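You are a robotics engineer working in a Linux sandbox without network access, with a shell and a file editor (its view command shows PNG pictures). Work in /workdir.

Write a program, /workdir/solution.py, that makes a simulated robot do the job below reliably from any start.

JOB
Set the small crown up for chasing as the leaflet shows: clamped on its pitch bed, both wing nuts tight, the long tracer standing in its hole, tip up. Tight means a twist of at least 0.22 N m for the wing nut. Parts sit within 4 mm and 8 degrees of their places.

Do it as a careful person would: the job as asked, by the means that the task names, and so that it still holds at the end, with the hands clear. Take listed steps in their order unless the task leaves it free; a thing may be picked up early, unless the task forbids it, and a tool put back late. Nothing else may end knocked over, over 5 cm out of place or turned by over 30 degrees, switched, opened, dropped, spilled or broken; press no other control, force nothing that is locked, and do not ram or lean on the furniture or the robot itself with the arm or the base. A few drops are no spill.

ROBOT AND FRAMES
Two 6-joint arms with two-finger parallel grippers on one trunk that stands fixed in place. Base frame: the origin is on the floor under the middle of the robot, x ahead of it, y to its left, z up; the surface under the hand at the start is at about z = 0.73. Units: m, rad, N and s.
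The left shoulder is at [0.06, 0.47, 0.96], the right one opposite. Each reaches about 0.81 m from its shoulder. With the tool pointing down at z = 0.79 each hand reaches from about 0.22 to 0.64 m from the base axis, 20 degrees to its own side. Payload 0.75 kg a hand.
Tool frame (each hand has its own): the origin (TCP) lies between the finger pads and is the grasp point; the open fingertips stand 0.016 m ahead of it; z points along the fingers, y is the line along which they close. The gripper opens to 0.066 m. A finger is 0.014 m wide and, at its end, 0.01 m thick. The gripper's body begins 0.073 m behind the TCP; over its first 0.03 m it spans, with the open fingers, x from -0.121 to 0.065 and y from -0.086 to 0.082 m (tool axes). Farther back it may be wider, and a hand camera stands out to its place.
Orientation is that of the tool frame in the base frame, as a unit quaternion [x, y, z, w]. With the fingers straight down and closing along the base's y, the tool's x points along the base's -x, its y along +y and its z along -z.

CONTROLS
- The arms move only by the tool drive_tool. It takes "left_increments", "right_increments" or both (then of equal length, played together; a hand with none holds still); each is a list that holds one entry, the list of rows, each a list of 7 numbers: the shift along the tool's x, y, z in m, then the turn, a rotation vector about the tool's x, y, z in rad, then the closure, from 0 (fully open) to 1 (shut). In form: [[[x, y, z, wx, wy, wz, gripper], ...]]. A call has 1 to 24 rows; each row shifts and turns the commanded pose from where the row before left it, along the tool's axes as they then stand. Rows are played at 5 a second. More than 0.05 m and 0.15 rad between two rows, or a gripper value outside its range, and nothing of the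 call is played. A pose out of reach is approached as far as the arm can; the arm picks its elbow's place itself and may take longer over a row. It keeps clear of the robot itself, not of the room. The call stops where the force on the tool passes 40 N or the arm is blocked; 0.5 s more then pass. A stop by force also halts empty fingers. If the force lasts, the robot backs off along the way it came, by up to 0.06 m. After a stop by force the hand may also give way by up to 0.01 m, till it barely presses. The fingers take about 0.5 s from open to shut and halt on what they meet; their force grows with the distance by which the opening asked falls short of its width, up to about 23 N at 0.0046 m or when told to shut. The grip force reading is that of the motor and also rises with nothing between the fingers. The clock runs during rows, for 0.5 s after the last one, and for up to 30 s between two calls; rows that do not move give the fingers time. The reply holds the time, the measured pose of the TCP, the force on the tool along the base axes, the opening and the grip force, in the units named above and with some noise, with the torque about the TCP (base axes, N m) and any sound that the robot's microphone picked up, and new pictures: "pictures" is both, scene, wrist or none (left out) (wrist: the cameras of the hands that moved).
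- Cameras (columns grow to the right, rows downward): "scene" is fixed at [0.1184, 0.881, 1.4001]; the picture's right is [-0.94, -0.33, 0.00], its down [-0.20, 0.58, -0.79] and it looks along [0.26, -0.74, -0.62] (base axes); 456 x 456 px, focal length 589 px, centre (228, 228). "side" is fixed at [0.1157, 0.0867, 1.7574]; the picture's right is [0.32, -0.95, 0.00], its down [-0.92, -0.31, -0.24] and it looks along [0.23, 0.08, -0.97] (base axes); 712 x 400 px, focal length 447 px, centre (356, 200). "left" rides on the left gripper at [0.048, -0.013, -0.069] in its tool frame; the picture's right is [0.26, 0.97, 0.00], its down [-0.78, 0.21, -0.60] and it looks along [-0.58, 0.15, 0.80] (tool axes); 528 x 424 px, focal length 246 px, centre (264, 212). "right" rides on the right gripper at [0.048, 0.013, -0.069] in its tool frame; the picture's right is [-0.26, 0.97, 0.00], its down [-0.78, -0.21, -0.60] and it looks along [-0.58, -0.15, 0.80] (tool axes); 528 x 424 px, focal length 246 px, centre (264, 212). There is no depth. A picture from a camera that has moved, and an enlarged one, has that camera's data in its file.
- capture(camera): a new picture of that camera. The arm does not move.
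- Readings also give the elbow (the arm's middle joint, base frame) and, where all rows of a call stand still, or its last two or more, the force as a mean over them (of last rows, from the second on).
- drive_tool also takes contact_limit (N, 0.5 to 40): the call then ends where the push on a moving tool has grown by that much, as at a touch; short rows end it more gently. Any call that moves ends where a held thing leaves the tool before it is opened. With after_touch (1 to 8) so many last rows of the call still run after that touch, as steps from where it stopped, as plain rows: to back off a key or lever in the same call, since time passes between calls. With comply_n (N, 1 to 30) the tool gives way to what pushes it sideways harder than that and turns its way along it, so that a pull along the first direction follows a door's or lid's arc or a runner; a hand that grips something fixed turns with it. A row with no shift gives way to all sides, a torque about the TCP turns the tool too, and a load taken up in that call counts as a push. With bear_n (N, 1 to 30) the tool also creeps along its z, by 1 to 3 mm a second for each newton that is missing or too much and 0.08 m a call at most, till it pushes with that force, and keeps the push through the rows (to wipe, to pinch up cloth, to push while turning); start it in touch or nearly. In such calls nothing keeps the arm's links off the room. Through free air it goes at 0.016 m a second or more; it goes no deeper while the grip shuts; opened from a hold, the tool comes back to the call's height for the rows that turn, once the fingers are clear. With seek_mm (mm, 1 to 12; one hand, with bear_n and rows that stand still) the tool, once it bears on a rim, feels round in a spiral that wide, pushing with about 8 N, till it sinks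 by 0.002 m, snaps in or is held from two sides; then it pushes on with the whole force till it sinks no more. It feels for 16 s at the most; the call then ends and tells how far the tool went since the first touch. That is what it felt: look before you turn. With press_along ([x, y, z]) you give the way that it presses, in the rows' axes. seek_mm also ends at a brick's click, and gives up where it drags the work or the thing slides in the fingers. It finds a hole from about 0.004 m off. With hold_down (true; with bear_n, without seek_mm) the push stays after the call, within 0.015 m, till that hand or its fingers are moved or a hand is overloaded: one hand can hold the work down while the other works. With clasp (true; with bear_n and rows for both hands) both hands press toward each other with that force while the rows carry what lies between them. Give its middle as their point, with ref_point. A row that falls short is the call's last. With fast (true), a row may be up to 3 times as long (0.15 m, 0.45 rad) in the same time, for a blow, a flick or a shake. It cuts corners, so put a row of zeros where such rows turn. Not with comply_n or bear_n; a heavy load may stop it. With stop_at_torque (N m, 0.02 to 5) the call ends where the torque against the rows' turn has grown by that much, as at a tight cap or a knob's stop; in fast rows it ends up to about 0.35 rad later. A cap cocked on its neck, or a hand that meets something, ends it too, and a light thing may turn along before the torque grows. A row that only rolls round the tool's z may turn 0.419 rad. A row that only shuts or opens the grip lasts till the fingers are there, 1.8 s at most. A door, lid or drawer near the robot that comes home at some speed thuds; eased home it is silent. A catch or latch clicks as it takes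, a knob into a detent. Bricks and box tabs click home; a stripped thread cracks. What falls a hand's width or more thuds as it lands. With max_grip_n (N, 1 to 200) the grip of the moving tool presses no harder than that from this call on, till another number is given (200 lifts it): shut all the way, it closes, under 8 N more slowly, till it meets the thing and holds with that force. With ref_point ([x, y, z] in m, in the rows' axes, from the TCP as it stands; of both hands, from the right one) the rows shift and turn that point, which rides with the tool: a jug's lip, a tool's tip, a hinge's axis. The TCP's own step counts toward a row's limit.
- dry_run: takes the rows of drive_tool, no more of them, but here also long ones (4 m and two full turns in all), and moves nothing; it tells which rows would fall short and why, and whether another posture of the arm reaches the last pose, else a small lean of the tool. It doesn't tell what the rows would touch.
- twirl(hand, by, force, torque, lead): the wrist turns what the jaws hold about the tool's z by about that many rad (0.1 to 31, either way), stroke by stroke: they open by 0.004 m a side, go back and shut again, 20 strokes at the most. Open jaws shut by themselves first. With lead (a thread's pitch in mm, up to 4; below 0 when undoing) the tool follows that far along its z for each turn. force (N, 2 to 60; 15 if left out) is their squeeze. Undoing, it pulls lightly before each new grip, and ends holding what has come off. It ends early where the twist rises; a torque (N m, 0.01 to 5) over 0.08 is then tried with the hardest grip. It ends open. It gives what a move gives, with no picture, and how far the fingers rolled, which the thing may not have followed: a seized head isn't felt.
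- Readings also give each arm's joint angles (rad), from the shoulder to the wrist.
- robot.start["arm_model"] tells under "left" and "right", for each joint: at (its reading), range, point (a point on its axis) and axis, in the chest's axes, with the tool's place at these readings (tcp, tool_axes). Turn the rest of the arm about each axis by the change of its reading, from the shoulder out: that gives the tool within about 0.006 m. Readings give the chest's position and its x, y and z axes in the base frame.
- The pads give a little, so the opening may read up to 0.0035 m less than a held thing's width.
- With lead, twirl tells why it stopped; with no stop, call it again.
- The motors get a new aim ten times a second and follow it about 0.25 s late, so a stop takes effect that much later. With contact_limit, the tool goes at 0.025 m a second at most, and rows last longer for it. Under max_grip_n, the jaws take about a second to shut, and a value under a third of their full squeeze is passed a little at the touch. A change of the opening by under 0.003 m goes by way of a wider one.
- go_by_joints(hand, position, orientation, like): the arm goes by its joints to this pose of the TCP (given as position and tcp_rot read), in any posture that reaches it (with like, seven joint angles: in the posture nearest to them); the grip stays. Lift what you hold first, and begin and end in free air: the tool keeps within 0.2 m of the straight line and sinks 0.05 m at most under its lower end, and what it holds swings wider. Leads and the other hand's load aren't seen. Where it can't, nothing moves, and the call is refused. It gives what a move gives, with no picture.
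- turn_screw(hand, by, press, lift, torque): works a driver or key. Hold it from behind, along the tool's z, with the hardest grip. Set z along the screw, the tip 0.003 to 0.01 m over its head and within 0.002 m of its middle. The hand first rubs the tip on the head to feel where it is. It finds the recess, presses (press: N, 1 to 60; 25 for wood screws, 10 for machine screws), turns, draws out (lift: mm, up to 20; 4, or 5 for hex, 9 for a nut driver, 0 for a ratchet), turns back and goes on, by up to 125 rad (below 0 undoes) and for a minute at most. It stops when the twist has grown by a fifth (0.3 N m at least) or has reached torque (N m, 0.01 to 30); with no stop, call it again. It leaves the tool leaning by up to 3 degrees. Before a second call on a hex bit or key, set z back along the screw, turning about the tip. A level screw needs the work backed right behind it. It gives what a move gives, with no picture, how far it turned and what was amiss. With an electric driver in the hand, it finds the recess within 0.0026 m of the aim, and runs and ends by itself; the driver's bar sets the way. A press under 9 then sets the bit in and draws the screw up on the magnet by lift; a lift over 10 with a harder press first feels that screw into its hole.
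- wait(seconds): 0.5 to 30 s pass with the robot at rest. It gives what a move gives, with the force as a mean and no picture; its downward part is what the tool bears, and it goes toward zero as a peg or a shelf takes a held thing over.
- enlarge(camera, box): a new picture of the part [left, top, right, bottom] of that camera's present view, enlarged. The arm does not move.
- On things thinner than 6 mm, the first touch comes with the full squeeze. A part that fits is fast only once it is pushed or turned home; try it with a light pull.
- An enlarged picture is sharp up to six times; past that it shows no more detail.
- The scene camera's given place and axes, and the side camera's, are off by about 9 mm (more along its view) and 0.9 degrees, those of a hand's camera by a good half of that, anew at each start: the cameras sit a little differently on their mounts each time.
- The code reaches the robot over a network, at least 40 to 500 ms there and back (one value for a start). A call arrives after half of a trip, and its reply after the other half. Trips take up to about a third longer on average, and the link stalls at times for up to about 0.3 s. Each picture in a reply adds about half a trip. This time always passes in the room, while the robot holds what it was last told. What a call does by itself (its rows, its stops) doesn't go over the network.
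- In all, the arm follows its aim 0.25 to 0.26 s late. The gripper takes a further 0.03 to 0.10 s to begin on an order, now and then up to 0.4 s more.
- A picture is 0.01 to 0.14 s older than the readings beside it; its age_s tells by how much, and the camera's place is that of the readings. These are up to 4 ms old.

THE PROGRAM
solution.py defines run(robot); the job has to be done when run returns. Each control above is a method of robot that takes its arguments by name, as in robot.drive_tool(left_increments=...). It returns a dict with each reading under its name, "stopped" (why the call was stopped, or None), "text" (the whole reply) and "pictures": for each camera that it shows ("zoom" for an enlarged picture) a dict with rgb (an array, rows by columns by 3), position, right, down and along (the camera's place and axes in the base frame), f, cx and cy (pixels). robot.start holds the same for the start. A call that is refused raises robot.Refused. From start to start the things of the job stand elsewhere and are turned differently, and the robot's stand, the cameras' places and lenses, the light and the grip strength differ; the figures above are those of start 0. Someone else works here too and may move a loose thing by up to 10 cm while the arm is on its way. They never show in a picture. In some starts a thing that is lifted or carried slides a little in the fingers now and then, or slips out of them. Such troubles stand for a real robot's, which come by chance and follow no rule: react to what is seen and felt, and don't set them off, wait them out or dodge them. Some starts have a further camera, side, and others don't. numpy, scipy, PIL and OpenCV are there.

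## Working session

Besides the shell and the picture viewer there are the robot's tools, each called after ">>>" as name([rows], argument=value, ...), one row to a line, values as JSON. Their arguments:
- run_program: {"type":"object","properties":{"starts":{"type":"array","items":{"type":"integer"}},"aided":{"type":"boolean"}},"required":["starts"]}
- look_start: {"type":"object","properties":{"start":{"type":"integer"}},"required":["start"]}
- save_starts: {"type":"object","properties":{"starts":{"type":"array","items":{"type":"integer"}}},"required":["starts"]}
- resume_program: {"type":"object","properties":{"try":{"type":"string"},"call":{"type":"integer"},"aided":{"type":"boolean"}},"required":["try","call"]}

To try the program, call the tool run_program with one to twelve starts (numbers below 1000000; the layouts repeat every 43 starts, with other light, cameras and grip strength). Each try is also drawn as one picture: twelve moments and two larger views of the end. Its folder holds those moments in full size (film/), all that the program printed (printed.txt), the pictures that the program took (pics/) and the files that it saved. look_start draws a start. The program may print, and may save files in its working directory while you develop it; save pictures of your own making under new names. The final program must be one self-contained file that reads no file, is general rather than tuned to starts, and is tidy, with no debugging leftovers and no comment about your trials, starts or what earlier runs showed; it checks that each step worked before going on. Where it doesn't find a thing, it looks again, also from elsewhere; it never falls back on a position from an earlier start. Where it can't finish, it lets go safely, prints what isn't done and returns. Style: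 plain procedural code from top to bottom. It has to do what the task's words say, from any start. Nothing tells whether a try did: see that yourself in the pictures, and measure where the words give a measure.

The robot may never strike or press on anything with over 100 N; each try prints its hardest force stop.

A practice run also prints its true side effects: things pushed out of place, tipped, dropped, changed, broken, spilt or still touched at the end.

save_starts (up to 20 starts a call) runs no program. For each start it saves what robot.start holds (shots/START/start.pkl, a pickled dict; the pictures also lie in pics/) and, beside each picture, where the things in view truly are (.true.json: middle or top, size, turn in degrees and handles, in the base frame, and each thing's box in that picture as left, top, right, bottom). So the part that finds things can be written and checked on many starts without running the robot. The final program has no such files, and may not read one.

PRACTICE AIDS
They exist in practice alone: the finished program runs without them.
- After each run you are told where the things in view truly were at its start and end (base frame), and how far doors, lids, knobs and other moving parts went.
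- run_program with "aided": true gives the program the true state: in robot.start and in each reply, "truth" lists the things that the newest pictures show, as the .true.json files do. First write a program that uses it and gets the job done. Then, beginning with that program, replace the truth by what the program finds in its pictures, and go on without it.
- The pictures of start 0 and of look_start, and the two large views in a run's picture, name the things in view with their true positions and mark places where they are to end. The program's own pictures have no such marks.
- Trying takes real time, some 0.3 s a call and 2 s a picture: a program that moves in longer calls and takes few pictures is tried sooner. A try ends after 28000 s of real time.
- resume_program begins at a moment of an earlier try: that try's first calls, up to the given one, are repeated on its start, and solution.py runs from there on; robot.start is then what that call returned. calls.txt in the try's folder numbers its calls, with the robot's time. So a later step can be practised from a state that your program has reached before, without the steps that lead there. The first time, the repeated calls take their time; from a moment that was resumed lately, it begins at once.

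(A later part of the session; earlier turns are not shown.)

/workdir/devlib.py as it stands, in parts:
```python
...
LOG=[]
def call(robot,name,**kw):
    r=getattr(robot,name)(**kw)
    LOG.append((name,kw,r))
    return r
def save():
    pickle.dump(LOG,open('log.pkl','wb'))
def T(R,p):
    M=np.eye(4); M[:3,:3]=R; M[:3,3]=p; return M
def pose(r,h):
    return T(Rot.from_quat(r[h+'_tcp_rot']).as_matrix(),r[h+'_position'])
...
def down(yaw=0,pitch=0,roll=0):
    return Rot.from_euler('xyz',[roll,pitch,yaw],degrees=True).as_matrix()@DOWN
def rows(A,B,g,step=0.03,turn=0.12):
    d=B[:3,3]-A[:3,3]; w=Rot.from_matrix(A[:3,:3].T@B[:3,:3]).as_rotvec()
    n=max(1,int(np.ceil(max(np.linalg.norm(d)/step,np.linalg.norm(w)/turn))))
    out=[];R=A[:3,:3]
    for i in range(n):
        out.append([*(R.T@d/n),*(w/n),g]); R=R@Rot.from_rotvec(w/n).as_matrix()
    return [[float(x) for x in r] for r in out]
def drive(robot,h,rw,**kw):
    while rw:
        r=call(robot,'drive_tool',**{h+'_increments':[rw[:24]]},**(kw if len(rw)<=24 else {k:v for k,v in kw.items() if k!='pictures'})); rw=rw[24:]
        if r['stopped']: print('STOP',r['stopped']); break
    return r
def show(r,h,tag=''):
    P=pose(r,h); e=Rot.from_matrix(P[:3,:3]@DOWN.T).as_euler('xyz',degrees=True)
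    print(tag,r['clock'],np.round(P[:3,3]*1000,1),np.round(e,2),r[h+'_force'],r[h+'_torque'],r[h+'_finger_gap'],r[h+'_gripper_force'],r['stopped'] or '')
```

>>> run_program(starts=[3], aided=true)

```text
start 3: the program ran to its end; ended at 78 s after 65 calls; force stops 0; side effects: none; picture: runs/005_start3/film.png
truly, at the start (base frame, m): pitch bed middle [0.498, 0.236, 0.76], turned 175.0 degrees; small pitch-filled crown middle [0.377, 0.297, 0.78], turned 0.0 degrees; clamp bar middle [0.437, -0.138, 0.761], turned -90.0 degrees; long tracer middle [0.55, -0.233, 0.764], turned -90.0 degrees; wing nut middle [0.356, -0.27, 0.756], turned 34.0 degrees; wing nut middle [0.621, -0.103, 0.756], turned -128.0 degrees; chasing clamp middle [0.417, 0.052, 0.807], turned -90.0 degrees; grey work board middle [0.452, 0.052, 0.747], turned -90.0 degrees
truly, at the end (base frame, m): pitch bed middle [0.498, 0.236, 0.76], turned 175.0 degrees; small pitch-filled crown middle [0.377, 0.297, 0.78], turned 0.0 degrees; clamp bar middle [0.437, -0.138, 0.761], turned -90.0 degrees; long tracer middle [0.55, -0.233, 0.764], turned -90.0 degrees; wing nut middle [0.356, -0.27, 0.756], turned 34.0 degrees; wing nut middle [0.621, -0.103, 0.756], turned -128.0 degrees; chasing clamp middle [0.417, 0.052, 0.807], turned -90.0 degrees; grey work board middle [0.452, 0.052, 0.747], turned -90.0 degrees; blue name plate middle [0.417, 0.555, 0.766], turned -90.0 degrees; red name plate middle [0.465, 0.555, 0.766], turned -90.0 degrees; leaflet middle [0.77, 0.081, 0.863], turned -87.0 degrees; yellow name plate middle [0.513, 0.555, 0.766], turned -90.0 degrees; plate block middle [0.465, 0.555, 0.74], turned -90.0 degrees
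.2] [-0.02, -0.09, 0.08] 0.0661 0.0 
ax4 1 63.7 [397.7  99.  930.7] [ 0.11  1.95 -0.11] [-9.9, 8.0, -2.4] [0.05, -0.06, 0.08] 0.0661 0.1 
ax4 -1 64.8 [399.7  97.4 930.6] [-0.46  1.49 -0.12] [0.9, -1.9, 1.5] [0.07, 0.09, 0.13] 0.0661 0.0 
ax4 -1 66.1 [401.3  98.4 930.3] [-0.23  1.03 -0.23] [3.4, -1.9, 0.8] [0.02, 0.08, -0.02] 0.0661 0.0 
ax4 -1 67.3 [403.1  99.4 926.8] [-0.12  0.46 -0.34] [8.3, -8.4, 0.8] [0.08, 0.07, -0.1] 0.0661 0.1 
ax5 1 68.4 [403.   99.5 926.6] [-0.12  0.46 -0.34] [8.0, -6.7, 2.1] [0.05, 0.12, -0.11] 0.0661 0.1 
ax5 1 69.6 [402.4  99.4 925.8] [-0.    0.46 -0.57] [7.9, -8.6, 0.2] [0.01, 0.07, 0.12] 0.0661 0.0 
ax5 1 70.8 [401.5 100.3 925.4] [ 0.22  0.58 -1.14] [1.8, -0.3, -1.6] [-0.06, -0.01, 0.11] 0.0661 0.1 
ax5 -1 72.0 [401.4 100.5 925.6] [ 0.34  0.69 -1.14] [0.9, -0.4, -1.1] [-0.05, 0.04, -0.07] 0.0661 0.1 
ax5 -1 73.1 [401.5 100.5 925.7] [ 0.34  0.57 -0.69] [0.2, 0.7, -1.5] [-0.02, 0.04, -0.1] 0.0661 0.1 
ax5 -1 74.4 [401.6 100.6 925.9] [ 0.34  0.46 -0.23] [0.4, 0.0, -1.8] [-0.05, 0.02, -0.07] 0.0661 0.0 
left hand would fall short: row 2 (row 2: the arm is stretched; short by 0.479 m and 0.0 rad; no clear posture reaches the last pose from here) ['stopped', 'text', 'left hand would fall short', 'truth', 'pictures']
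gbj 76.5 [399.2 199.8 937.3] [1.03 1.37 0.24] [9.1, -6.4, -0.7] [0.07, 0.04, 0.09] 0.0661 0.1 
clock: 76.5
left_position: [0.3992, 0.1998, 0.9373]
left_tcp_rot: [-0.002, 1.0, 0.009, -0.012]
left_force: [9.1, -6.4, -0.7]
left_torque: [0.07, 0.04, 0.09]
left_finger_gap: 0.0661
left_gripper_force: 0.1
left_joint angles: [0.672, 0.328, 0.0, 1.541, 0.003, 1.304, 0.674]
left_elbow: [0.1798, 0.3752, 1.2281]
right_position: [0.3176, -0.1554, 1.0578]
right_tcp_rot: [-0.003, 1.0, -0.009, -0.006]
right_force: [-0.6, 0.4, 0.7]
right_torque: [-0.02, 0.01, -0.02]
right_finger_gap: 0.0659
right_gripper_force: 0.0
right_joint angles: [0.885, 0.176, 0.0, 1.353, -0.002, 1.635, 0.88]
right_elbow: [0.1291, -0.3839, 1.2424]
chest position: [0.0001, 0.0001, 0.96]
chest axes: [[1.0, 0.0, 0.0], [0.0, 1.0, 0.0], [0.0, 0.0, 1.0]]
taken ['stopped', 'text', 'taken', 'truth', 'pictures']
3.00 times; it has an f, cx and cy of its own ['stopped', 'text', '3.00 times; it has an f, cx and cy of its own', 'truth', 'pictures']
{'position': array([0.3521, 0.1859, 1.0072]), 'right': array([-0.2599,  0.9654,  0.0241]), 'down': array([0.7904, 0.1984, 0.5795]), 'along': array([ 0.5546,  0.1696, -0.8147]), 'f': 737.4, 'cx': 264.0, 'cy': 213.5, 'age_s': 0.108}
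```

```bash
cd /workdir; ls runs; ls runs/*start3
```

```text
004_start0
005_start3
calls.txt
film
film.png
log.pkl
pics
printed.txt
solution.py
```

```bash
cd /workdir; grep -v '^right_\|^chest\|^left_' runs/005_start3/printed.txt | cut -c1-220 | head -75
```

```text
start 0.0 [ 266.   115.3 1074.7] [ 1.14  0.58 -0.22] [0.3, -0.3, 0.0] [-0.01, -0.02, 0.02] 0.0661 0.0 
zero 1.0 [ 265.5  115.5 1074.8] [ 1.26  0.8  -0.22] [-1.5, 1.8, -0.9] [-0.01, -0.12, 0.03] 0.0661 0.1 
zero 2.2 [ 265.5  115.5 1074.8] [ 1.26  0.8  -0.22] [-1.3, 1.8, -0.9] [-0.08, -0.08, 0.08] 0.0661 0.1 
zero 3.4 [ 265.6  115.5 1074.8] [ 1.26  0.8  -0.22] [-0.5, 0.4, -1.1] [-0.03, -0.07, 0.01] 0.0661 0.1 
clock: 3.4
left joints allow a turn about the tool's z of: [4.014, -1.92]
['stopped', 'text', 'clock', 'left_position', 'left_tcp_rot', 'left_force', 'left_mean force', 'left_torque', 'left_finger_gap', 'left_gripper_force', 'left_joint angles', 'left_elbow', 'right_position', 'right_tcp_rot',
go .40 .10 .93 5.9 [396.9 100.9 929.9] [0.12 0.46 0.23] [-9.4, 9.2, -1.4] [0.12, -0.01, 0.11] 0.0661 0.1 
clock: 5.9
left joints allow a turn about the tool's z of: [3.84, -2.094]
wait 8.1 [398.2  99.4 929.8] [-0.11  0.34  0.23] [-7.8, 7.2, -1.6] [-0.01, -0.06, 0.1] 0.0661 0.0 
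zero 9.3 [398.4  99.4 929.9] [-0.11  0.34  0.23] [-6.9, 6.2, -1.1] [-0.02, -0.06, 0.1] 0.0661 0.1 
zero 10.4 [398.5  99.3 929.9] [-0.11  0.34  0.23] [-6.1, 6.0, -1.0] [-0.02, -0.06, 0.08] 0.0661 0.0 
ax0 1 11.6 [398.6  99.2 930. ] [-0.23  0.34  0.23] [-4.8, 3.0, -1.0] [0.0, -0.08, 0.04] 0.0661 0.0 
ax0 1 12.8 [398.7  99.2 929.9] [-0.23  0.34  0.23] [-0.1, -0.5, 1.0] [0.09, 0.02, 0.04] 0.0661 0.1 
ax0 1 13.9 [399.1  98.5 929.8] [-0.23  0.23  0.23] [4.1, -4.5, 2.3] [0.11, 0.04, 0.05] 0.0661 0.0 
ax0 1 15.1 [398.8  98.8 929.2] [-0.23  0.23  0.23] [5.7, -4.9, 1.6] [0.07, 0.07, -0.05] 0.0661 0.1 
ax0 1 16.3 [398.7  98.9 929. ] [-0.23  0.34  0.23] [6.7, -5.8, 1.6] [0.12, 0.03, -0.07] 0.0661 0.1 
ax0 1 17.4 [398.5  99.  928.9] [-0.23  0.34  0.11] [4.7, -5.4, 0.8] [0.02, 0.01, -0.04] 0.0661 0.0 
ax0 -1 18.8 [398.1  99.  928.5] [-0.23  0.34  0.11] [2.6, -1.4, 0.2] [0.03, -0.03, -0.09] 0.0661 0.1 
ax0 -1 19.9 [397.9  99.  928.5] [-0.23  0.34  0.11] [-2.8, 2.5, 0.2] [-0.01, -0.06, -0.03] 0.0661 0.1 
ax0 -1 21.1 [397.6  99.2 928.6] [-0.11  0.46  0.11] [-4.9, 7.1, -1.7] [0.0, -0.11, 0.01] 0.0661 0.0 
ax0 -1 22.4 [397.7  99.1 928.7] [-0.11  0.46  0.11] [-5.7, 4.6, -1.9] [-0.06, -0.09, 0.0] 0.0661 0.1 
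ax0 -1 23.6 [397.7  99.1 929. ] [0.   0.46 0.11] [-8.0, 8.7, -2.0] [-0.02, -0.06, 0.01] 0.0661 0.2 
ax0 -1 24.7 [398.4  98.6 929.9] [-0.11  0.46  0.11] [-9.4, 10.3, -1.3] [-0.05, -0.09, 0.09] 0.0661 0.1 
ax1 1 25.8 [398.6  98.5 929.9] [-0.11  0.46  0.11] [-6.8, 5.3, -1.0] [0.01, -0.05, 0.08] 0.0661 0.0 
ax1 1 27.0 [399.1  98.8 930. ] [-0.11  0.46 -0.  ] [-2.1, 0.5, 1.2] [0.1, 0.03, 0.1] 0.0661 0.0 
ax1 1 28.1 [399.6  98.7 930. ] [-0.23  0.34 -0.  ] [1.9, -2.9, 1.1] [0.07, 0.01, 0.07] 0.0661 0.0 
ax1 1 29.3 [399.4  98.8 928.3] [-0.23  0.34 -0.  ] [5.2, -6.2, 1.7] [0.06, 0.01, 0.06] 0.0661 0.0 
ax1 1 30.5 [399.7 100.2 927.3] [-0.11  0.46 -0.  ] [5.5, -8.3, 1.7] [0.08, 0.03, 0.11] 0.0661 0.1 
ax1 1 31.6 [399.9 102.  925.7] [0.   0.57 0.  ] [7.4, -8.6, 1.2] [0.12, 0.06, 0.06] 0.0661 0.0 
ax1 -1 32.8 [400.  102.1 925.6] [0.   0.57 0.  ] [1.9, -2.8, -0.6] [0.01, -0.07, 0.05] 0.0661 0.1 
ax1 -1 34.0 [400.  102.2 925.7] [0.   0.57 0.  ] [0.1, -2.1, -0.3] [-0.02, -0.06, 0.04] 0.0661 0.0 
ax1 -1 35.2 [399.7 102.5 925.8] [0.11 0.57 0.  ] [-3.3, 4.3, -1.7] [-0.05, -0.04, 0.0] 0.0661 0.0 
ax1 -1 36.5 [399.8 102.4 926. ] [0.11 0.57 0.  ] [-0.8, 1.8, -1.5] [0.01, -0.09, -0.07] 0.0661 0.1 
ax1 -1 37.7 [399.7 102.7 926.2] [0.23 0.69 0.  ] [-6.7, 7.9, -2.9] [-0.05, -0.1, -0.08] 0.0661 0.0 
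ax1 -1 38.9 [399.9 102.  927.9] [0.11 0.57 0.  ] [-6.7, 8.3, -2.8] [-0.05, -0.06, -0.11] 0.0661 0.0 
ax2 1 40.1 [400.  101.8 928.1] [0.11 0.57 0.  ] [-4.6, 5.9, -1.1] [0.01, 0.0, -0.09] 0.0661 0.1 
ax2 1 41.2 [400.2 101.5 928.2] [0.   0.46 0.  ] [-3.9, 4.7, -0.8] [0.1, -0.01, -0.05] 0.0661 0.1 
ax2 1 42.4 [401.1 100.6 928.3] [-0.23  0.23 -0.  ] [-4.2, 5.3, -0.4] [0.09, 0.05, -0.07] 0.0661 0.0 
ax2 1 43.6 [401.8  99.9 928.1] [-0.34  0.11 -0.  ] [1.6, -0.3, 1.8] [0.09, 0.07, -0.07] 0.0661 0.1 
ax2 1 44.8 [401.8  99.9 927.9] [-0.34  0.23 -0.  ] [0.9, -0.4, 2.8] [0.08, 0.04, -0.03] 0.0661 0.0 
ax2 1 45.9 [402.   99.5 927.8] [-0.46  0.11 -0.  ] [-2.5, 3.2, 2.0] [-0.01, -0.01, -0.08] 0.0661 0.0 
ax2 -1 47.1 [402.   99.4 927.6] [-0.46  0.11 -0.  ] [0.9, 0.4, 1.8] [0.08, 0.08, -0.06] 0.0661 0.2 
ax2 -1 48.3 [402.   99.2 927.7] [-0.46  0.11 -0.  ] [0.1, 2.2, 1.8] [-0.01, -0.12, -0.08] 0.0661 0.0 
ax2 -1 49.6 [401.6  99.5 927.5] [-0.34  0.23 -0.  ] [-1.1, 2.5, 0.7] [-0.06, -0.06, -0.07] 0.0661 0.1 
ax2 -1 50.7 [401.1 100.  927.5] [-0.34  0.34 -0.  ] [-3.6, 4.0, -1.3] [-0.1, -0.07, -0.12] 0.0661 0.0 
ax2 -1 51.9 [400.3 100.6 927.4] [-0.11  0.46 -0.  ] [-6.6, 7.5, -2.1] [-0.02, -0.05, -0.04] 0.0661 0.1 
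ax2 -1 53.0 [400.1 100.8 927.9] [0.   0.57 0.  ] [-8.0, 8.6, -2.7] [-0.06, -0.06, -0.08] 0.0661 0.0 
ax3 1 54.2 [400.8  98.8 928.2] [-0.57  0.34 -0.  ] [0.5, 0.3, 1.6] [0.1, 0.01, 0.04] 0.0661 0.1 
ax3 1 55.4 [401.4  97.  928.1] [-1.03  0.23  0.11] [3.4, -6.1, 2.0] [0.15, 0.0, 0.07] 0.0661 0.1 
ax3 1 56.6 [400.9  96.3 925.4] [-1.37  0.23  0.11] [7.2, -9.5, 0.6] [0.14, 0.0, 0.08] 0.0661 0.1 
ax3 -1 57.8 [400.3  97.4 925.2] [-1.15  0.34  0.11] [1.9, -2.0, -2.3] [-0.11, -0.01, 0.04] 0.0661 0.0 
ax3 -1 58.9 [400.  100.2 925.2] [-0.34  0.46 -0.  ] [-3.4, 3.5, -2.2] [-0.05, -0.01, -0.07] 0.0661 0.0 
ax3 -1 60.1 [399.9 100.4 928.1] [-0.23  0.69 -0.  ] [-7.6, 7.6, -1.9] [-0.07, -0.01, -0.01] 0.0661 0.1 
ax4 1 61.3 [399.5 100.8 929. ] [0.  0.8 0. ] [-6.9, 7.4, -1.4] [-0.11, 0.0, 0.03] 0.0661 0.0 
ax4 1 62.5 [398.7  99.8 930.2] [0.11 1.26 0.  ] [-9.4, 9.9, -1.2] [-0.02, -0.09, 0.08] 0.0661 0.0 
ax4 1 63.7 [397.7  99.  930.7] [ 0.11  1.95 -0.11] [-9.9, 8.0, -2.4] [0.05, -0.06, 0.08] 0.0661 0.1 
ax4 -1 64.8 [399.7  97.4 930.6] [-0.46  1.49 -0.12] [0.9, -1.9, 1.5] [0.07, 0.09, 0.13] 0.0661 0.0 
ax4 -1 66.1 [401.3  98.4 930.3] [-0.23  1.03 -0.23] [3.4, -1.9, 0.8] [0.02, 0.08, -0.02] 0.0661 0.0 
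ax4 -1 67.3 [403.1  99.4 926.8] [-0.12  0.46 -0.34] [8.3, -8.4, 0.8] [0.08, 0.07, -0.1] 0.0661 0.1 
ax5 1 68.4 [403.   99.5 926.6] [-0.12  0.46 -0.34] [8.0, -6.7, 2.1] [0.05, 0.12, -0.11] 0.0661 0.1 
ax5 1 69.6 [402.4  99.4 925.8] [-0.    0.46 -0.57] [7.9, -8.6, 0.2] [0.01, 0.07, 0.12] 0.0661 0.0 
ax5 1 70.8 [401.5 100.3 925.4] [ 0.22  0.58 -1.14] [1.8, -0.3, -1.6] [-0.06, -0.01, 0.11] 0.0661 0.1 
ax5 -1 72.0 [401.4 100.5 925.6] [ 0.34  0.69 -1.14] [0.9, -0.4, -1.1] [-0.05, 0.04, -0.07] 0.0661 0.1 
ax5 -1 73.1 [401.5 100.5 925.7] [ 0.34  0.57 -0.69] [0.2, 0.7, -1.5] [-0.02, 0.04, -0.1] 0.0661 0.1 
ax5 -1 74.4 [401.6 100.6 925.9] [ 0.34  0.46 -0.23] [0.4, 0.0, -1.8] [-0.05, 0.02, -0.07] 0.0661 0.0 
left hand would fall short: row 2 (row 2: the arm is stretched; short by 0.479 m and 0.0 rad; no clear posture reaches the last pose from here) ['stopped', 'text', 'left hand would fall short', 'truth', 'pictures']
gbj 76.5 [399.2 199.8 937.3] [1.03 1.37 0.24] [9.1, -6.4, -0.7] [0.07, 0.04, 0.09] 0.0661 0.1 
clock: 76.5
taken ['stopped', 'text', 'taken', 'truth', 'pictures']
3.00 times; it has an f, cx and cy of its own ['stopped', 'text', '3.00 times; it has an f, cx and cy of its own', 'truth', 'pictures']
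{'position': array([0.3521, 0.1859, 1.0072]), 'right': array([-0.2599,  0.9654,  0.0241]), 'down': array([0.7904, 0.1984, 0.5795]), 'along': array([ 0.5546,  0.1696, -0.8147]), 'f': 737.4, 'cx': 264.0, 'cy': 213.5, 'age_
```

```bash
cd /workdir; cat > kin.py <<'E'
import numpy as np
from scipy.spatial.transform import Rotation as Rot
J=[0,1,3,4,5,6]
def rotv(w):
    t=np.linalg.norm(w)
    if t<1e-12: return np.eye(3)
    k=w/t; K=np.array([[0,-k[2],k[1]],[k[2],0,-k[0]],[-k[1],k[0],0]])
    return np.eye(3)+np.sin(t)*K+(1-np.cos(t))*K@K
def model(start,h):
    m=start['arm_model'][h]
    ax=np.array(m['axis'])[J]; ax/=np.linalg.norm(ax,axis=1)[:,None]
    U,_,V=np.linalg.svd(np.array(m['tool_axes']).T)
    c=np.array([0,0,0.96])
    return dict(at=np.array(m['at'])[J],ax=ax,pt=np.array(m['point'])[J]+c,R=U@V,p=np.array(m['tcp'])+c,rng=np.array(m['range'])[J])
def fk(m,q,jac=False):
    R=np.eye(3);t=np.zeros(3);A=[];P=[]
    for i in range(6):
        a=R@m['ax'][i];p=R@m['pt'][i]+t;A.append(a);P.append(p)
        Q=rotv(a*(q[i]-m['at'][i])); R=Q@R; t=Q@(t-p)+p
    M=np.eye(4);M[:3,:3]=R@m['R'];M[:3,3]=R@m['p']+t
    if not jac: return M
    A=np.array(A);P=np.array(P)
    return M,np.vstack([np.cross(A,M[:3,3]-P).T,A.T])
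def ik(m,G,q):
    q=np.array(q,float)
    for i in range(50):
        M,Jm=fk(m,q,True)
        e=np.r_[G[:3,3]-M[:3,3],Rot.from_matrix(G[:3,:3]@M[:3,:3].T).as_rotvec()]
        if np.abs(e).max()<1e-7: break
        d=np.linalg.solve(Jm.T@Jm+1e-6*np.eye(6),Jm.T@e); q+=d*min(1,0.4/np.abs(d).max())
    return q
E
cat > an1.py <<'E'
import pickle,numpy as np
from kin import *
from devlib import *
np.set_printoptions(precision=1,suppress=True,linewidth=200)
L=pickle.load(open('runs/005_start3/log.pkl','rb'))
s=L[0][2];h='left';m=model(s,h)
C=pose(s,h)
for name,kw,r in L:
    if name=='drive_tool':
        for row in kw[h+'_increments'][0]:
            C=C@T(rotv(np.array(row[3:6])),row[:3])
    if name=='go_by_joints': C=T(Rot.from_quat(kw['orientation']).as_matrix(),kw['position'])
    if 'clock' not in r: continue
    q=np.array(r[h+'_joint angles'])[J]
    M,Jm=fk(m,q,True); P=pose(r,h)
    qc=ik(m,C,q)
    tau=Jm.T@np.r_[r[h+'_force'],r[h+'_torque']]
    print(r['clock'],(M[:3,3]-P[:3,3])*1000,'dq',(qc-q)*1000,'tau',np.round(tau*100),'q',np.round((q-[0.826,0.54,1.2,0,1.39,0.83])*1000))
E
python3 an1.py
```

```text
0.0 [ 0.4 -0.  -0.3] dq [ 1.1 -0.5 -0.2 -0.7  0.9  0.3] tau [ -6.   3.  -9.  -4. -10.   2.] q [ 218. -345.   71.    0.  308.  210.]
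1.0 [ 0.1  0.3 -0.3] dq [ 1.1 -0.5 -0.2 -2.7 -3.1  0.3] tau [13.  4. 58. -2. 39.  3.] q [ 218. -345.   71.    2.  312.  210.]
2.2 [ 0.1  0.3 -0.3] dq [ 1.1 -0.5 -0.2 -2.7 -3.1  0.3] tau [ 1.  1. 53.  1. 33.  8.] q [ 218. -345.   71.    2.  312.  210.]
3.4 [ 0.   0.3 -0.3] dq [ 1.1 -0.5 -0.2 -2.7 -3.1  0.3] tau [ 8. 32. 36. -0.  5.  1.] q [ 218. -345.   71.    2.  312.  210.]
5.9 [-0.3 -0.2  0.2] dq [ -1.6   5.8 -11.2  -8.   -5.7  -4.2] tau [ 26. 117. 385.   7. 270.  11.] q [ 3.  5. 13.  7.  1.  1.]
8.1 [-0.2 -0.2 -0.2] dq [-1.6  0.8 -4.2 -8.  -3.7 -2.2] tau [ 36. 108. 312.  15. 206.  10.] q [ 3. 10.  6.  7. -1. -1.]
9.3 [-0.  -0.6  0.3] dq [-1.6  0.8 -2.2 -8.  -3.7 -2.2] tau [ 36.  77. 262.  16. 179.  10.] q [ 3. 10.  4.  7. -1. -1.]
10.4 [-0.1 -0.5  0.3] dq [-1.6  0.8 -2.2 -8.  -3.7 -2.2] tau [ 15.  70. 241.   7. 165.   8.] q [ 3. 10.  4.  7. -1. -1.]
11.6 [-0.2 -0.4  0.2] dq [-0.2 -1.8  2.2 -8.  -5.5 -0.8] tau [ 73.  61. 163.  24. 104.   4.] q [ 3. 10.  4.  7. -1. -1.]
12.8 [-0.4 -0.3 -0.7] dq [ 1.3 -6.3  6.6 -8.  -7.3  0.7] tau [ 17. -43. -29.   4.   2.   4.] q [ 3. 12.  4.  7. -1. -1.]
13.9 [-0.3 -0.1  0.4] dq [ 2.8 -6.9 10.9 -8.  -6.1  2.2] tau [  -5. -123. -212.   -3. -111.    5.] q [ 3. 10.  4.  7. -4. -1.]
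15.1 [-0.1 -0.3  0.4] dq [ 4.3 -9.4 13.2 -8.  -5.9  3.7] tau [ -41.  -93. -228.  -18. -139.   -5.] q [ 3. 10.  6.  7. -6. -1.]
16.3 [-0.4 -0.1  0. ] dq [  5.7 -11.9  15.5  -8.   -7.6   5.1] tau [ -45.  -97. -261.  -27. -165.   -7.] q [ 3. 10.  8.  7. -6. -1.]
17.4 [-0.2 -0.2  0.1] dq [  7.2 -14.4  19.8  -8.   -9.4   6.6] tau [  12.  -60. -204.    3. -141.   -4.] q [ 3. 10.  8.  7. -6. -1.]
18.8 [-0.1  0.2 -0. ] dq [  5.7 -11.9  13.5  -8.   -7.6   5.1] tau [-40. -19. -77. -25. -55.  -9.] q [ 3. 10. 10.  7. -6. -1.]
19.9 [ 0.1  0.2 -0. ] dq [ 4.3 -9.4  9.2 -8.  -5.9  3.7] tau [22. -3. 85.  3. 70. -3.] q [ 3. 10. 10.  7. -6. -1.]
21.1 [0.2 0.2 0.4] dq [ 2.8 -6.9  6.9 -8.  -8.1  2.2] tau [-59. 104. 261. -31. 163.   1.] q [ 3. 10.  8.  7. -2. -1.]
22.4 [0.1 0.3 0.3] dq [ 1.3 -4.3  2.6 -8.  -6.3  0.7] tau [ 56. 107. 230.  19. 134.  -0.] q [ 3. 10.  8.  7. -2. -1.]
23.6 [ 0.3  0.1 -0.4] dq [-0.2 -3.8  0.2 -8.  -5.5 -0.8] tau [  2. 132. 355.  -3. 230.   1.] q [ 3. 12.  6.  7. -1. -1.]
24.7 [-0.1  0.3 -0.3] dq [-1.6 -2.2  0.8 -8.  -7.7 -2.2] tau [ -9.  98. 383.  -3. 269.   9.] q [ 3. 13.  1.  7.  3. -1.]
25.8 [0.  0.  0.3] dq [-3.  -5.   7.6 -8.  -9.7 -3.6] tau [ 65.  73. 243.  25. 167.   8.] q [ 3. 13. -1.  7.  3. -1.]
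27.0 [0.3 0.4 0.2] dq [ -2.3  -7.8  12.3  -8.  -11.6  -1.9] tau [ 51. -46.  19.  21.  45.  10.] q [ 1. 13. -1.  7.  3. -4.]
28.1 [ 0.3 -0.1  0.2] dq [ -3.7 -10.6  17.   -8.   -9.6  -3.3] tau [  21.  -60. -113.    9.  -63.    7.] q [ 1. 13. -1.  7. -1. -4.]
29.3 [0.  0.3 0.4] dq [ -5.  -13.3  16.7  -8.   -8.5  -4.6] tau [  12. -106. -251.    6. -156.    6.] q [ 1. 13.  4.  7. -4. -4.]
30.5 [ 0.1  0.8 -0.4] dq [ -3.4 -16.1  15.4  -8.   -8.4  -2. ] tau [  68. -110. -295.   31. -188.   11.] q [-2. 13. 10.  7. -6. -8.]
31.6 [ 0.   0.3 -0.2] dq [ -2.8 -18.8  15.   -8.   -8.3  -1.4] tau [  14.  -86. -315.    6. -213.    6.] q [ -4.  13.  15.   7.  -8. -10.]
32.8 [ 0.1  0.1 -0.1] dq [ -1.4 -16.1  10.4  -8.   -5.4   1. ] tau [ 20.  14. -73.   5. -71.   5.] q [ -4.  13.  15.   7.  -9. -11.]
34.0 [ 0.1 -0.  -0.2] dq [ -0.  -13.3   5.7  -8.   -3.5   2.4] tau [ 64.   4. -38.  24. -38.   4.] q [ -4.  13.  15.   7.  -9. -11.]
35.2 [-0.1  0.1 -0.3] dq [  1.3 -10.6   1.   -8.   -4.6   3.7] tau [-25.  97. 183. -10. 101.  -0.] q [ -4.  13.  15.   7.  -6. -11.]
36.5 [-0.2  0.2 -0.5] dq [ 2.7 -7.8 -3.7 -8.  -2.6  5.1] tau [-25.  76.  87. -21.  32.  -7.] q [ -4.  13.  15.   7.  -6. -11.]
37.7 [-0.2  0.1 -0.1] dq [ 4.  -5.  -6.4 -8.  -4.7  6.4] tau [-14. 170. 341. -15. 196.  -8.] q [ -4.  13.  13.   7.  -2. -11.]
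38.9 [ 0.   0.3 -0.4] dq [ 5.4 -2.2 -6.2 -8.  -5.7  6.8] tau [-25. 167. 347. -18. 204. -11.] q [ -4.  13.   8.   7.   1. -10.]
40.1 [0.3 0.1 0. ] dq [ 5.4 -1.5 -2.  -8.  -8.6  6.8] tau [-22.  80. 224. -15. 149.  -9.] q [ -4.  13.   6.   7.   1. -10.]
41.2 [ 0.3  0.1 -0.1] dq [ 5.4 -0.8  0.1 -8.  -9.4  6.8] tau [-11.  66. 186. -15. 128.  -5.] q [ -4.  13.   6.   7.  -1. -10.]
42.4 [0.2 0.2 0.4] dq [ 5.4 -0.   4.3 -8.  -9.3  6.8] tau [-19.  51. 194. -14. 145.  -7.] q [ -4.  13.   4.   7.  -4. -10.]
43.6 [0.2 0.2 0.6] dq [ 5.4  0.7  6.4 -8.  -7.2  6.8] tau [-42. -83. -75. -21. -15.  -7.] q [ -4.  13.   4.   7.  -9. -10.]
44.8 [-0.2  0.6  0.2] dq [  5.4   1.5   6.5  -8.  -10.    6.8] tau [ -17. -135.  -97.  -10.  -10.   -3.] q [ -4.  13.   6.   7.  -9. -10.]
45.9 [0.2 0.4 0.3] dq [ 5.3  2.3  8.5 -8.  -8.9  6.8] tau [ -9. -89.  43.  -8.  79.  -8.] q [ -4.  13.   6.   7. -13. -10.]
47.1 [0.2 0.5 0.5] dq [ 5.4  1.5  6.5 -8.  -6.   6.8] tau [-41. -80. -50. -19.   5.  -6.] q [ -4.  13.   6.   7. -13. -10.]
48.3 [0.2 0.7 0.4] dq [ 5.4  0.7  4.4 -8.  -3.2  6.8] tau [-71. -95. -23. -40.  22.  -8.] q [ -4.  13.   6.   7. -13. -10.]
49.6 [-0.5  0.  -0.4] dq [ 3.4 -2.   2.3 -8.  -2.3  6.8] tau [-38. -35.  37. -19.  43.  -7.] q [ -2.  15.   6.   7. -11. -10.]
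50.7 [-0.4 -0.  -0.4] dq [ 3.4 -2.8  0.1 -8.  -2.4  6.8] tau [  9.  71. 164.  -2.  95. -12.] q [ -2.  15.   6.   7.  -8. -10.]
51.9 [-0.1 -0.1  0.3] dq [ 3.4 -3.5 -0.  -8.  -5.6  6.8] tau [ -7. 133. 312.  -8. 194.  -4.] q [ -2.  15.   4.   7.  -2. -10.]
53.0 [-0.4 -0.3  0.1] dq [  3.4  -4.2  -1.2 -10.   -5.7   6.8] tau [ 11. 165. 371.  -2. 226.  -8.] q [ -2.  15.   3.   9.   1. -10.]
54.2 [-0.3 -0.  -0.2] dq [ 0.7 -9.8  8.3 -6.1 -8.   2.7] tau [-33. -73. -42. -16.   5.   4.] q [ -2.  15.   3.  12.  -8. -10.]
55.4 [-0.5 -0.1 -0.1] dq [ -2.  -15.3  17.8  -4.1 -11.2  -1.4] tau [  74. -112. -222.   25. -125.    7.] q [ -2.  15.   3.  17. -16. -10.]
56.6 [-0.2 -0.4 -0.3] dq [ -4.8 -20.7  17.2  -1.   -6.4  -5.7] tau [  46.  -61. -314.   16. -227.    8.] q [ -2.  15.  13.  21. -32. -10.]
57.8 [-0.9 -0.1 -0.7] dq [ -2.  -15.3   5.8  -8.1  -2.2  -1.4] tau [ -7.  97. -12.   6. -64.   4.] q [ -2.  15.  15.  21. -25. -10.]
58.9 [-0.3 -0.6 -0.1] dq [ 0.7 -9.8 -1.7 -6.1 -1.   2.7] tau [ 14. 123. 186.   3.  93.  -7.] q [ -2.  15.  13.  12. -15. -10.]
60.1 [-0.2 -0.2 -0.4] dq [  3.4  -4.2  -2.2 -11.   -3.7   6.8] tau [ 24. 124. 325.  11. 209.  -1.] q [ -2.  15.   4.  10.  -1. -10.]
61.3 [-0.3 -0.1 -0.4] dq [ 0.5  1.  -8.  -3.5 -0.3  2.5] tau [  1.  94. 291.   8. 194.   3.] q [ -2.  15.   1.  10.   6. -10.]
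62.5 [-0.7  0.2 -0.5] dq [-2.4  1.2 -4.9 -3.1 -5.8 -1.6] tau [  5.  94. 373.  -2. 264.   8.] q [ -2.  20. -11.  17.  22. -10.]
63.7 [-0.1 -0.4  0.3] dq [-5.3  1.5 -0.8 -1.8 -7.3 -2.6] tau [ 90. 157. 385.  28. 250.   8.] q [ -2.  25. -24.  23.  34. -13.]
64.8 [-0.1 -0.3  0.4] dq [ -0.4  -3.8   8.1 -12.1  -5.8   5.4] tau [ 18. -70. -83.  17. -29.  13.] q [ -4.  25. -24.  26.  22. -17.]
66.1 [-0.1 -0.1  0.1] dq [  2.5  -9.   15.   -9.5 -12.3   9.5] tau [ -60.  -44. -110.  -19.  -67.   -2.] q [ -4.  25. -22.  16.  18. -17.]
67.3 [-0.3 -0.2 -0. ] dq [  5.4 -14.2  11.8  -8.   -5.7  11.8] tau [ -10.  -69. -314.   -9. -225.  -10.] q [ -4.  25. -10.   7.   1. -15.]
68.4 [-0.3 -0.2 -0.4] dq [  5.4 -14.2   9.8  -8.   -3.7   1.8] tau [ -56. -129. -314.  -22. -195.  -11.] q [ -4.  25.  -8.   7.  -1. -15.]
69.6 [ 0.1  0.8 -0.3] dq [  5.4 -13.2   5.8  -6.   -2.7  -3.2] tau [ -10.  -45. -300.    8. -228.   12.] q [ -4.  24.  -4.   5.  -2. -20.]
70.8 [-0.5 -0.1  0.1] dq [  3.4 -13.2   5.8  -6.   -7.7  -6.2] tau [-67.  70.   5. -17. -34.  11.] q [ -2.  24.  -4.   5.   3. -27.]
72.0 [-0.6 -0.  -0.1] dq [  3.4 -13.2   5.8  -6.   -9.7   5.8] tau [-13.  51.   8.  -3. -19.  -7.] q [ -2.  24.  -4.   5.   5. -29.]
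73.1 [-0.4  0.3 -0.2] dq [  3.4 -13.2   5.8  -4.   -9.7   8.8] tau [-21.  78.  55. -10.   8. -10.] q [ -2.  24.  -4.   3.   5. -22.]
74.4 [-0.5  0.2 -0.4] dq [  3.4 -13.2   5.8  -4.   -9.7   9.8] tau [-8. 87. 43. -2. -8. -7.] q [ -2.  24.  -4.   3.   5. -13.]
76.5 [-0.3 -0.1 -0.3] dq [ -1.  -29.9  -0.   -2.5  -0.9  -3.9] tau [ -38.   12. -293.  -13. -215.    9.] q [-154. -212.  341.    3.  -86. -156.]
```

```bash
cd /workdir; cat >> devlib.py <<'E'
CMD={}
def goto(robot,h,G,g=0,**kw):
    if h not in CMD: CMD[h]=pose(robot.start,h)
    r=drive(robot,h,rows(CMD[h],G,g)+[[0,0,0,0,0,0,g]]*2,**kw); CMD[h]=G
    return r
def campose(p):
    return T(np.array([p['right'],p['down'],p['along']]).T,p['position'])
def zoom_at(robot,cam,p,X,z):
    c=np.linalg.inv(campose(p))@np.r_[X,1]
    u=p['cx']+p['f']*c[0]/c[2]; v=p['cy']+p['f']*c[1]/c[2]
    H,W=p['rgb'].shape[:2]; w=W/z/2; hh=H/z/2
    u=np.clip(u,w,W-w); v=np.clip(v,hh,H-hh)
    return call(robot,'enlarge',camera=cam,box=[int(u-w),int(v-hh),int(u+w),int(v+hh)])
E
cat devlib.py > solution.py; cat >> solution.py <<'E'
def run(robot):
    r=robot.start; LOG.append(('start',{},r))
    th={t['name']:t for t in r['truth']}
    c=np.array(th['chasing clamp']['centre']); c[2]=0
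    goto(robot,'right',T(down(0),[0.33,-0.40,1.05]))
    for h,sg in (('left',1),('right',-1)):
        for d,y,p,ro in [((-.03,0,1.0),0,0,0),((-.05,0,.97),0,20,0),((-.06,0.02,.93),0,0,0),((0,0.05*sg,1.0),-45*sg,20,0),((0,0.08*sg,.97),-90*sg,20,0),
                        ((0.05,0.06*sg,1.0),-130*sg,20,0),((0,-0.06*sg,1.0),45*sg,20,0),((0,-0.04*sg,1.0),80*sg,10,0),((-.08,0,.95),0,-20,0),((-.03,0.05*sg,.95),0,10,-20*sg),((-.03,-0.03*sg,.97),0,10,20*sg),((-.03,0,1.1),0,25,0),((-.03,0,1.0),0,0,0)]:
            r=goto(robot,h,T(down(y,p,ro),c+d),pictures='wrist'); show(r,h,str((d,y,p,ro)))
        if h=='left':
            for nm,offs in (('pitch bed',[((-.02,0,.88),0,20),((0,0,.87),-80,20),((0,0,.87),60,0)]),('small pitch-filled crown',[((0.0,0,.89),0,25),((-.05,0,.87),0,-15),((0,0.0,.89),-90,20)])):
                X=np.array(th[nm]['centre'])
                for d,y,p in offs:
                    r=goto(robot,h,T(down(y,p),X*[1,1,0]+d+[0,0,0.03] if False else X*[1,1,0]+d+[0,0,0.03]),pictures='wrist'); show(r,h,nm)
                    zoom_at(robot,h,r['pictures'][h],X,2)
            goto(robot,'left',T(down(0),[0.33,0.40,1.05]))
        else:
            for nm,offs in (('clamp bar',[((-.0,0,.88),0,20),((-.06,0,.86),0,-20)]),('long tracer',[((-0.02,0,.85),0,20),((0,-.02,.84),90,20),((0,-.05,.83),90,-20)])):
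                X=np.array(th[nm]['centre'])
                for d,y,p in offs:
                    r=goto(robot,h,T(down(y,p),X*[1,1,0]+d),pictures='wrist'); show(r,h,nm)
                    zoom_at(robot,h,r['pictures'][h],X,1.8)
            X=np.array([0.356,-0.27,0.756])
            for d,y,p in [((0,0,.83),34,25),((0,0,.81),124,0),((0,-.04,.80),124,-25)]:
                r=goto(robot,h,T(down(y,p),X*[1,1,0]+d),pictures='wrist'); show(r,h,'nut')
                zoom_at(robot,h,r['pictures'][h],X,4)
    save()
E
```

```text
(no output)
```

>>> run_program(starts=[3], aided=true)

```text
start 3: the program ran to its end; ended at 125 s after 58 calls; force stops 0; side effects: none; picture: runs/006_start3/film.png
truly, at the start (base frame, m): pitch bed middle [0.498, 0.236, 0.76], turned 175.0 degrees; small pitch-filled crown middle [0.377, 0.297, 0.78], turned 0.0 degrees; clamp bar middle [0.437, -0.138, 0.761], turned -90.0 degrees; long tracer middle [0.55, -0.233, 0.764], turned -90.0 degrees; wing nut middle [0.356, -0.27, 0.756], turned 34.0 degrees; wing nut middle [0.621, -0.103, 0.756], turned -128.0 degrees; chasing clamp middle [0.417, 0.052, 0.807], turned -90.0 degrees; grey work board middle [0.452, 0.052, 0.747], turned -90.0 degrees
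truly, at the end (base frame, m): pitch bed middle [0.498, 0.236, 0.76], turned 175.0 degrees; small pitch-filled crown middle [0.377, 0.297, 0.78], turned 0.0 degrees; clamp bar middle [0.437, -0.138, 0.761], turned -90.0 degrees; long tracer middle [0.55, -0.233, 0.764], turned -90.0 degrees; wing nut middle [0.356, -0.27, 0.756], turned 34.0 degrees; wing nut middle [0.621, -0.103, 0.756], turned -128.0 degrees; leaflet middle [0.77, 0.081, 0.863], turned -87.0 degrees; grey work board middle [0.452, 0.052, 0.747], turned -90.0 degrees; chasing clamp middle [0.417, 0.052, 0.807], turned -90.0 degrees
71.6 [377.   -2.9 950.6] [ -1.11 -15.98   0.5 ] [7.2, 12.8, 1.8] [0.01, 0.11, 0.09] 0.0659 0.0 
((0, -0.05, 1.0), 45, 20, 0) 74.0 [ 398.4  -49.8 1015.9] [-9.99 -1.14 28.45] [-4.2, -4.0, 0.0] [0.11, 0.0, -0.05] 0.0659 0.0 
((0, -0.08, 0.97), 90, 20, 0) 77.0 [405.5 -78.3 972.3] [-22.24  11.92  68.64] [5.1, 7.6, -0.8] [0.15, 0.03, -0.06] 0.0659 0.1 
((0.05, -0.06, 1.0), 130, 20, 0) 79.8 [ 442.2  -72.3 1030.2] [-24.13  26.54 105.08] [-0.1, -1.0, -1.1] [0.05, 0.08, -0.13] 0.0659 0.0 
((0, 0.06, 1.0), -45, 20, 0) 83.3 [ 434.8  -68.  1021.1] [-23.61  16.22  79.82] [1.0, 0.0, -4.6] [-0.03, -0.04, 0.09] 0.0659 0.0 
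((0, 0.04, 1.0), -80, 10, 0) 84.8 [ 435.   -66.2 1023.4] [-23.8   13.74  77.58] [-1.5, -1.6, -5.9] [-0.11, 0.04, 0.04] 0.0659 0.2 
((-0.08, 0, 0.95), 0, -20, 0) 86.8 [ 459.8  -69.  1020.6] [-15.87  14.55 100.44] [-0.7, 0.2, 0.3] [0.03, -0.13, -0.07] 0.0659 0.1 
((-0.03, -0.05, 0.95), 0, 10, 20) 88.2 [ 459.7  -69.  1021.7] [-15.85  14.55 100.52] [-1.0, 0.9, 0.5] [0.06, -0.12, -0.05] 0.0659 0.0 
((-0.03, 0.03, 0.97), 0, 10, -20) 91.2 [ 416.1  -35.8 1019.3] [-38.66  28.19  84.87] [2.6, 3.5, 5.2] [0.02, 0.06, 0.16] 0.0659 0.0 
STOP stopped in row 7 (right hand): the arm was blocked; the commanded pose is now the measured one
((-0.03, 0, 1.1), 0, 25, 0) 94.3 [ 416.   -35.9 1018.4] [-38.52  28.14  85.02] [-3.2, -5.1, -2.5] [-0.04, -0.06, -0.07] 0.0659 0.0 stopped in row 7 (right hand): the arm was blocked; the commanded pose is now the measured one
((-0.03, 0, 1.0), 0, 0, 0) 95.7 [ 416.7  -34.6 1018.3] [-38.63  28.07  85.28] [-0.8, 0.5, -0.1] [-0.15, -0.02, -0.04] 0.0659 0.1 
clamp bar 97.1 [ 419.1  -31.9 1007.8] [-38.17  28.79  85.67] [-5.1, -8.7, -7.9] [-0.12, 0.02, -0.03] 0.0659 0.1 
clamp bar 100.7 [ 471.   -64.8 1023.3] [-14.68   6.31 103.13] [-6.2, -6.2, -8.4] [-0.09, 0.03, -0.14] 0.0659 0.0 
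long tracer 103.6 [ 473.9  -11.2 1009.2] [-33.21  12.96  97.88] [-4.2, -5.8, -7.8] [-0.06, 0.15, 0.06] 0.0659 0.1 
long tracer 108.7 [ 499.    34.7 1030.1] [  -1.07   44.75 -171.14] [1.7, 3.9, 1.4] [0.0, 0.03, -0.18] 0.0659 0.0 
long tracer 111.4 [ 502.5   20.7 1015.7] [  -4.78   32.58 -164.24] [-2.0, -1.9, -5.6] [-0.16, -0.01, -0.03] 0.0659 0.1 
nut 116.0 [ 585.7 -107.7 1026.1] [-33.84  40.86 110.31] [3.3, 4.6, 5.1] [0.03, 0.06, 0.15] 0.0659 0.1 
nut 121.2 [ 610.2 -123.8 1004.5] [  18.6    27.06 -145.68] [-4.3, -2.7, -4.8] [0.15, -0.02, -0.04] 0.0659 0.2 
nut 123.5 [ 610.1 -123.8 1004.7] [  18.6    27.06 -145.68] [-3.6, -3.0, -3.9] [0.16, -0.02, -0.02] 0.0659 0.0
```

```bash
cd /workdir; ls runs; ls runs/006_start3/pics | grep png | tr '\n' ' '
```

```text
004_start0
005_start3
006_start3
000_left.png 000_right.png 000_scene.png 000_side.png 002_left.png 004_left.png 005_left.png 006_left.png 008_left.png 009_left.png 012_left.png 013_left.png 014_left.png 016_left.png 017_left.png 018_left.png 020_left.png 021_left.png 022_zoom.png 023_left.png 025_zoom.png 026_left.png 028_zoom.png 029_left.png 030_zoom.png 031_left.png 033_zoom.png 034_left.png 035_zoom.png 038_right.png 040_right.png 041_right.png 042_right.png 044_right.png 045_right.png 048_right.png 049_right.png 050_right.png 052_right.png 053_right.png 054_right.png 056_right.png 057_right.png 058_zoom.png 059_right.png 061_zoom.png 062_right.png 063_zoom.png 064_right.png 066_zoom.png 067_right.png 068_zoom.png 069_right.png 071_zoom.png 072_right.png 073_zoom.png 074_right.png 076_zoom.png 
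```

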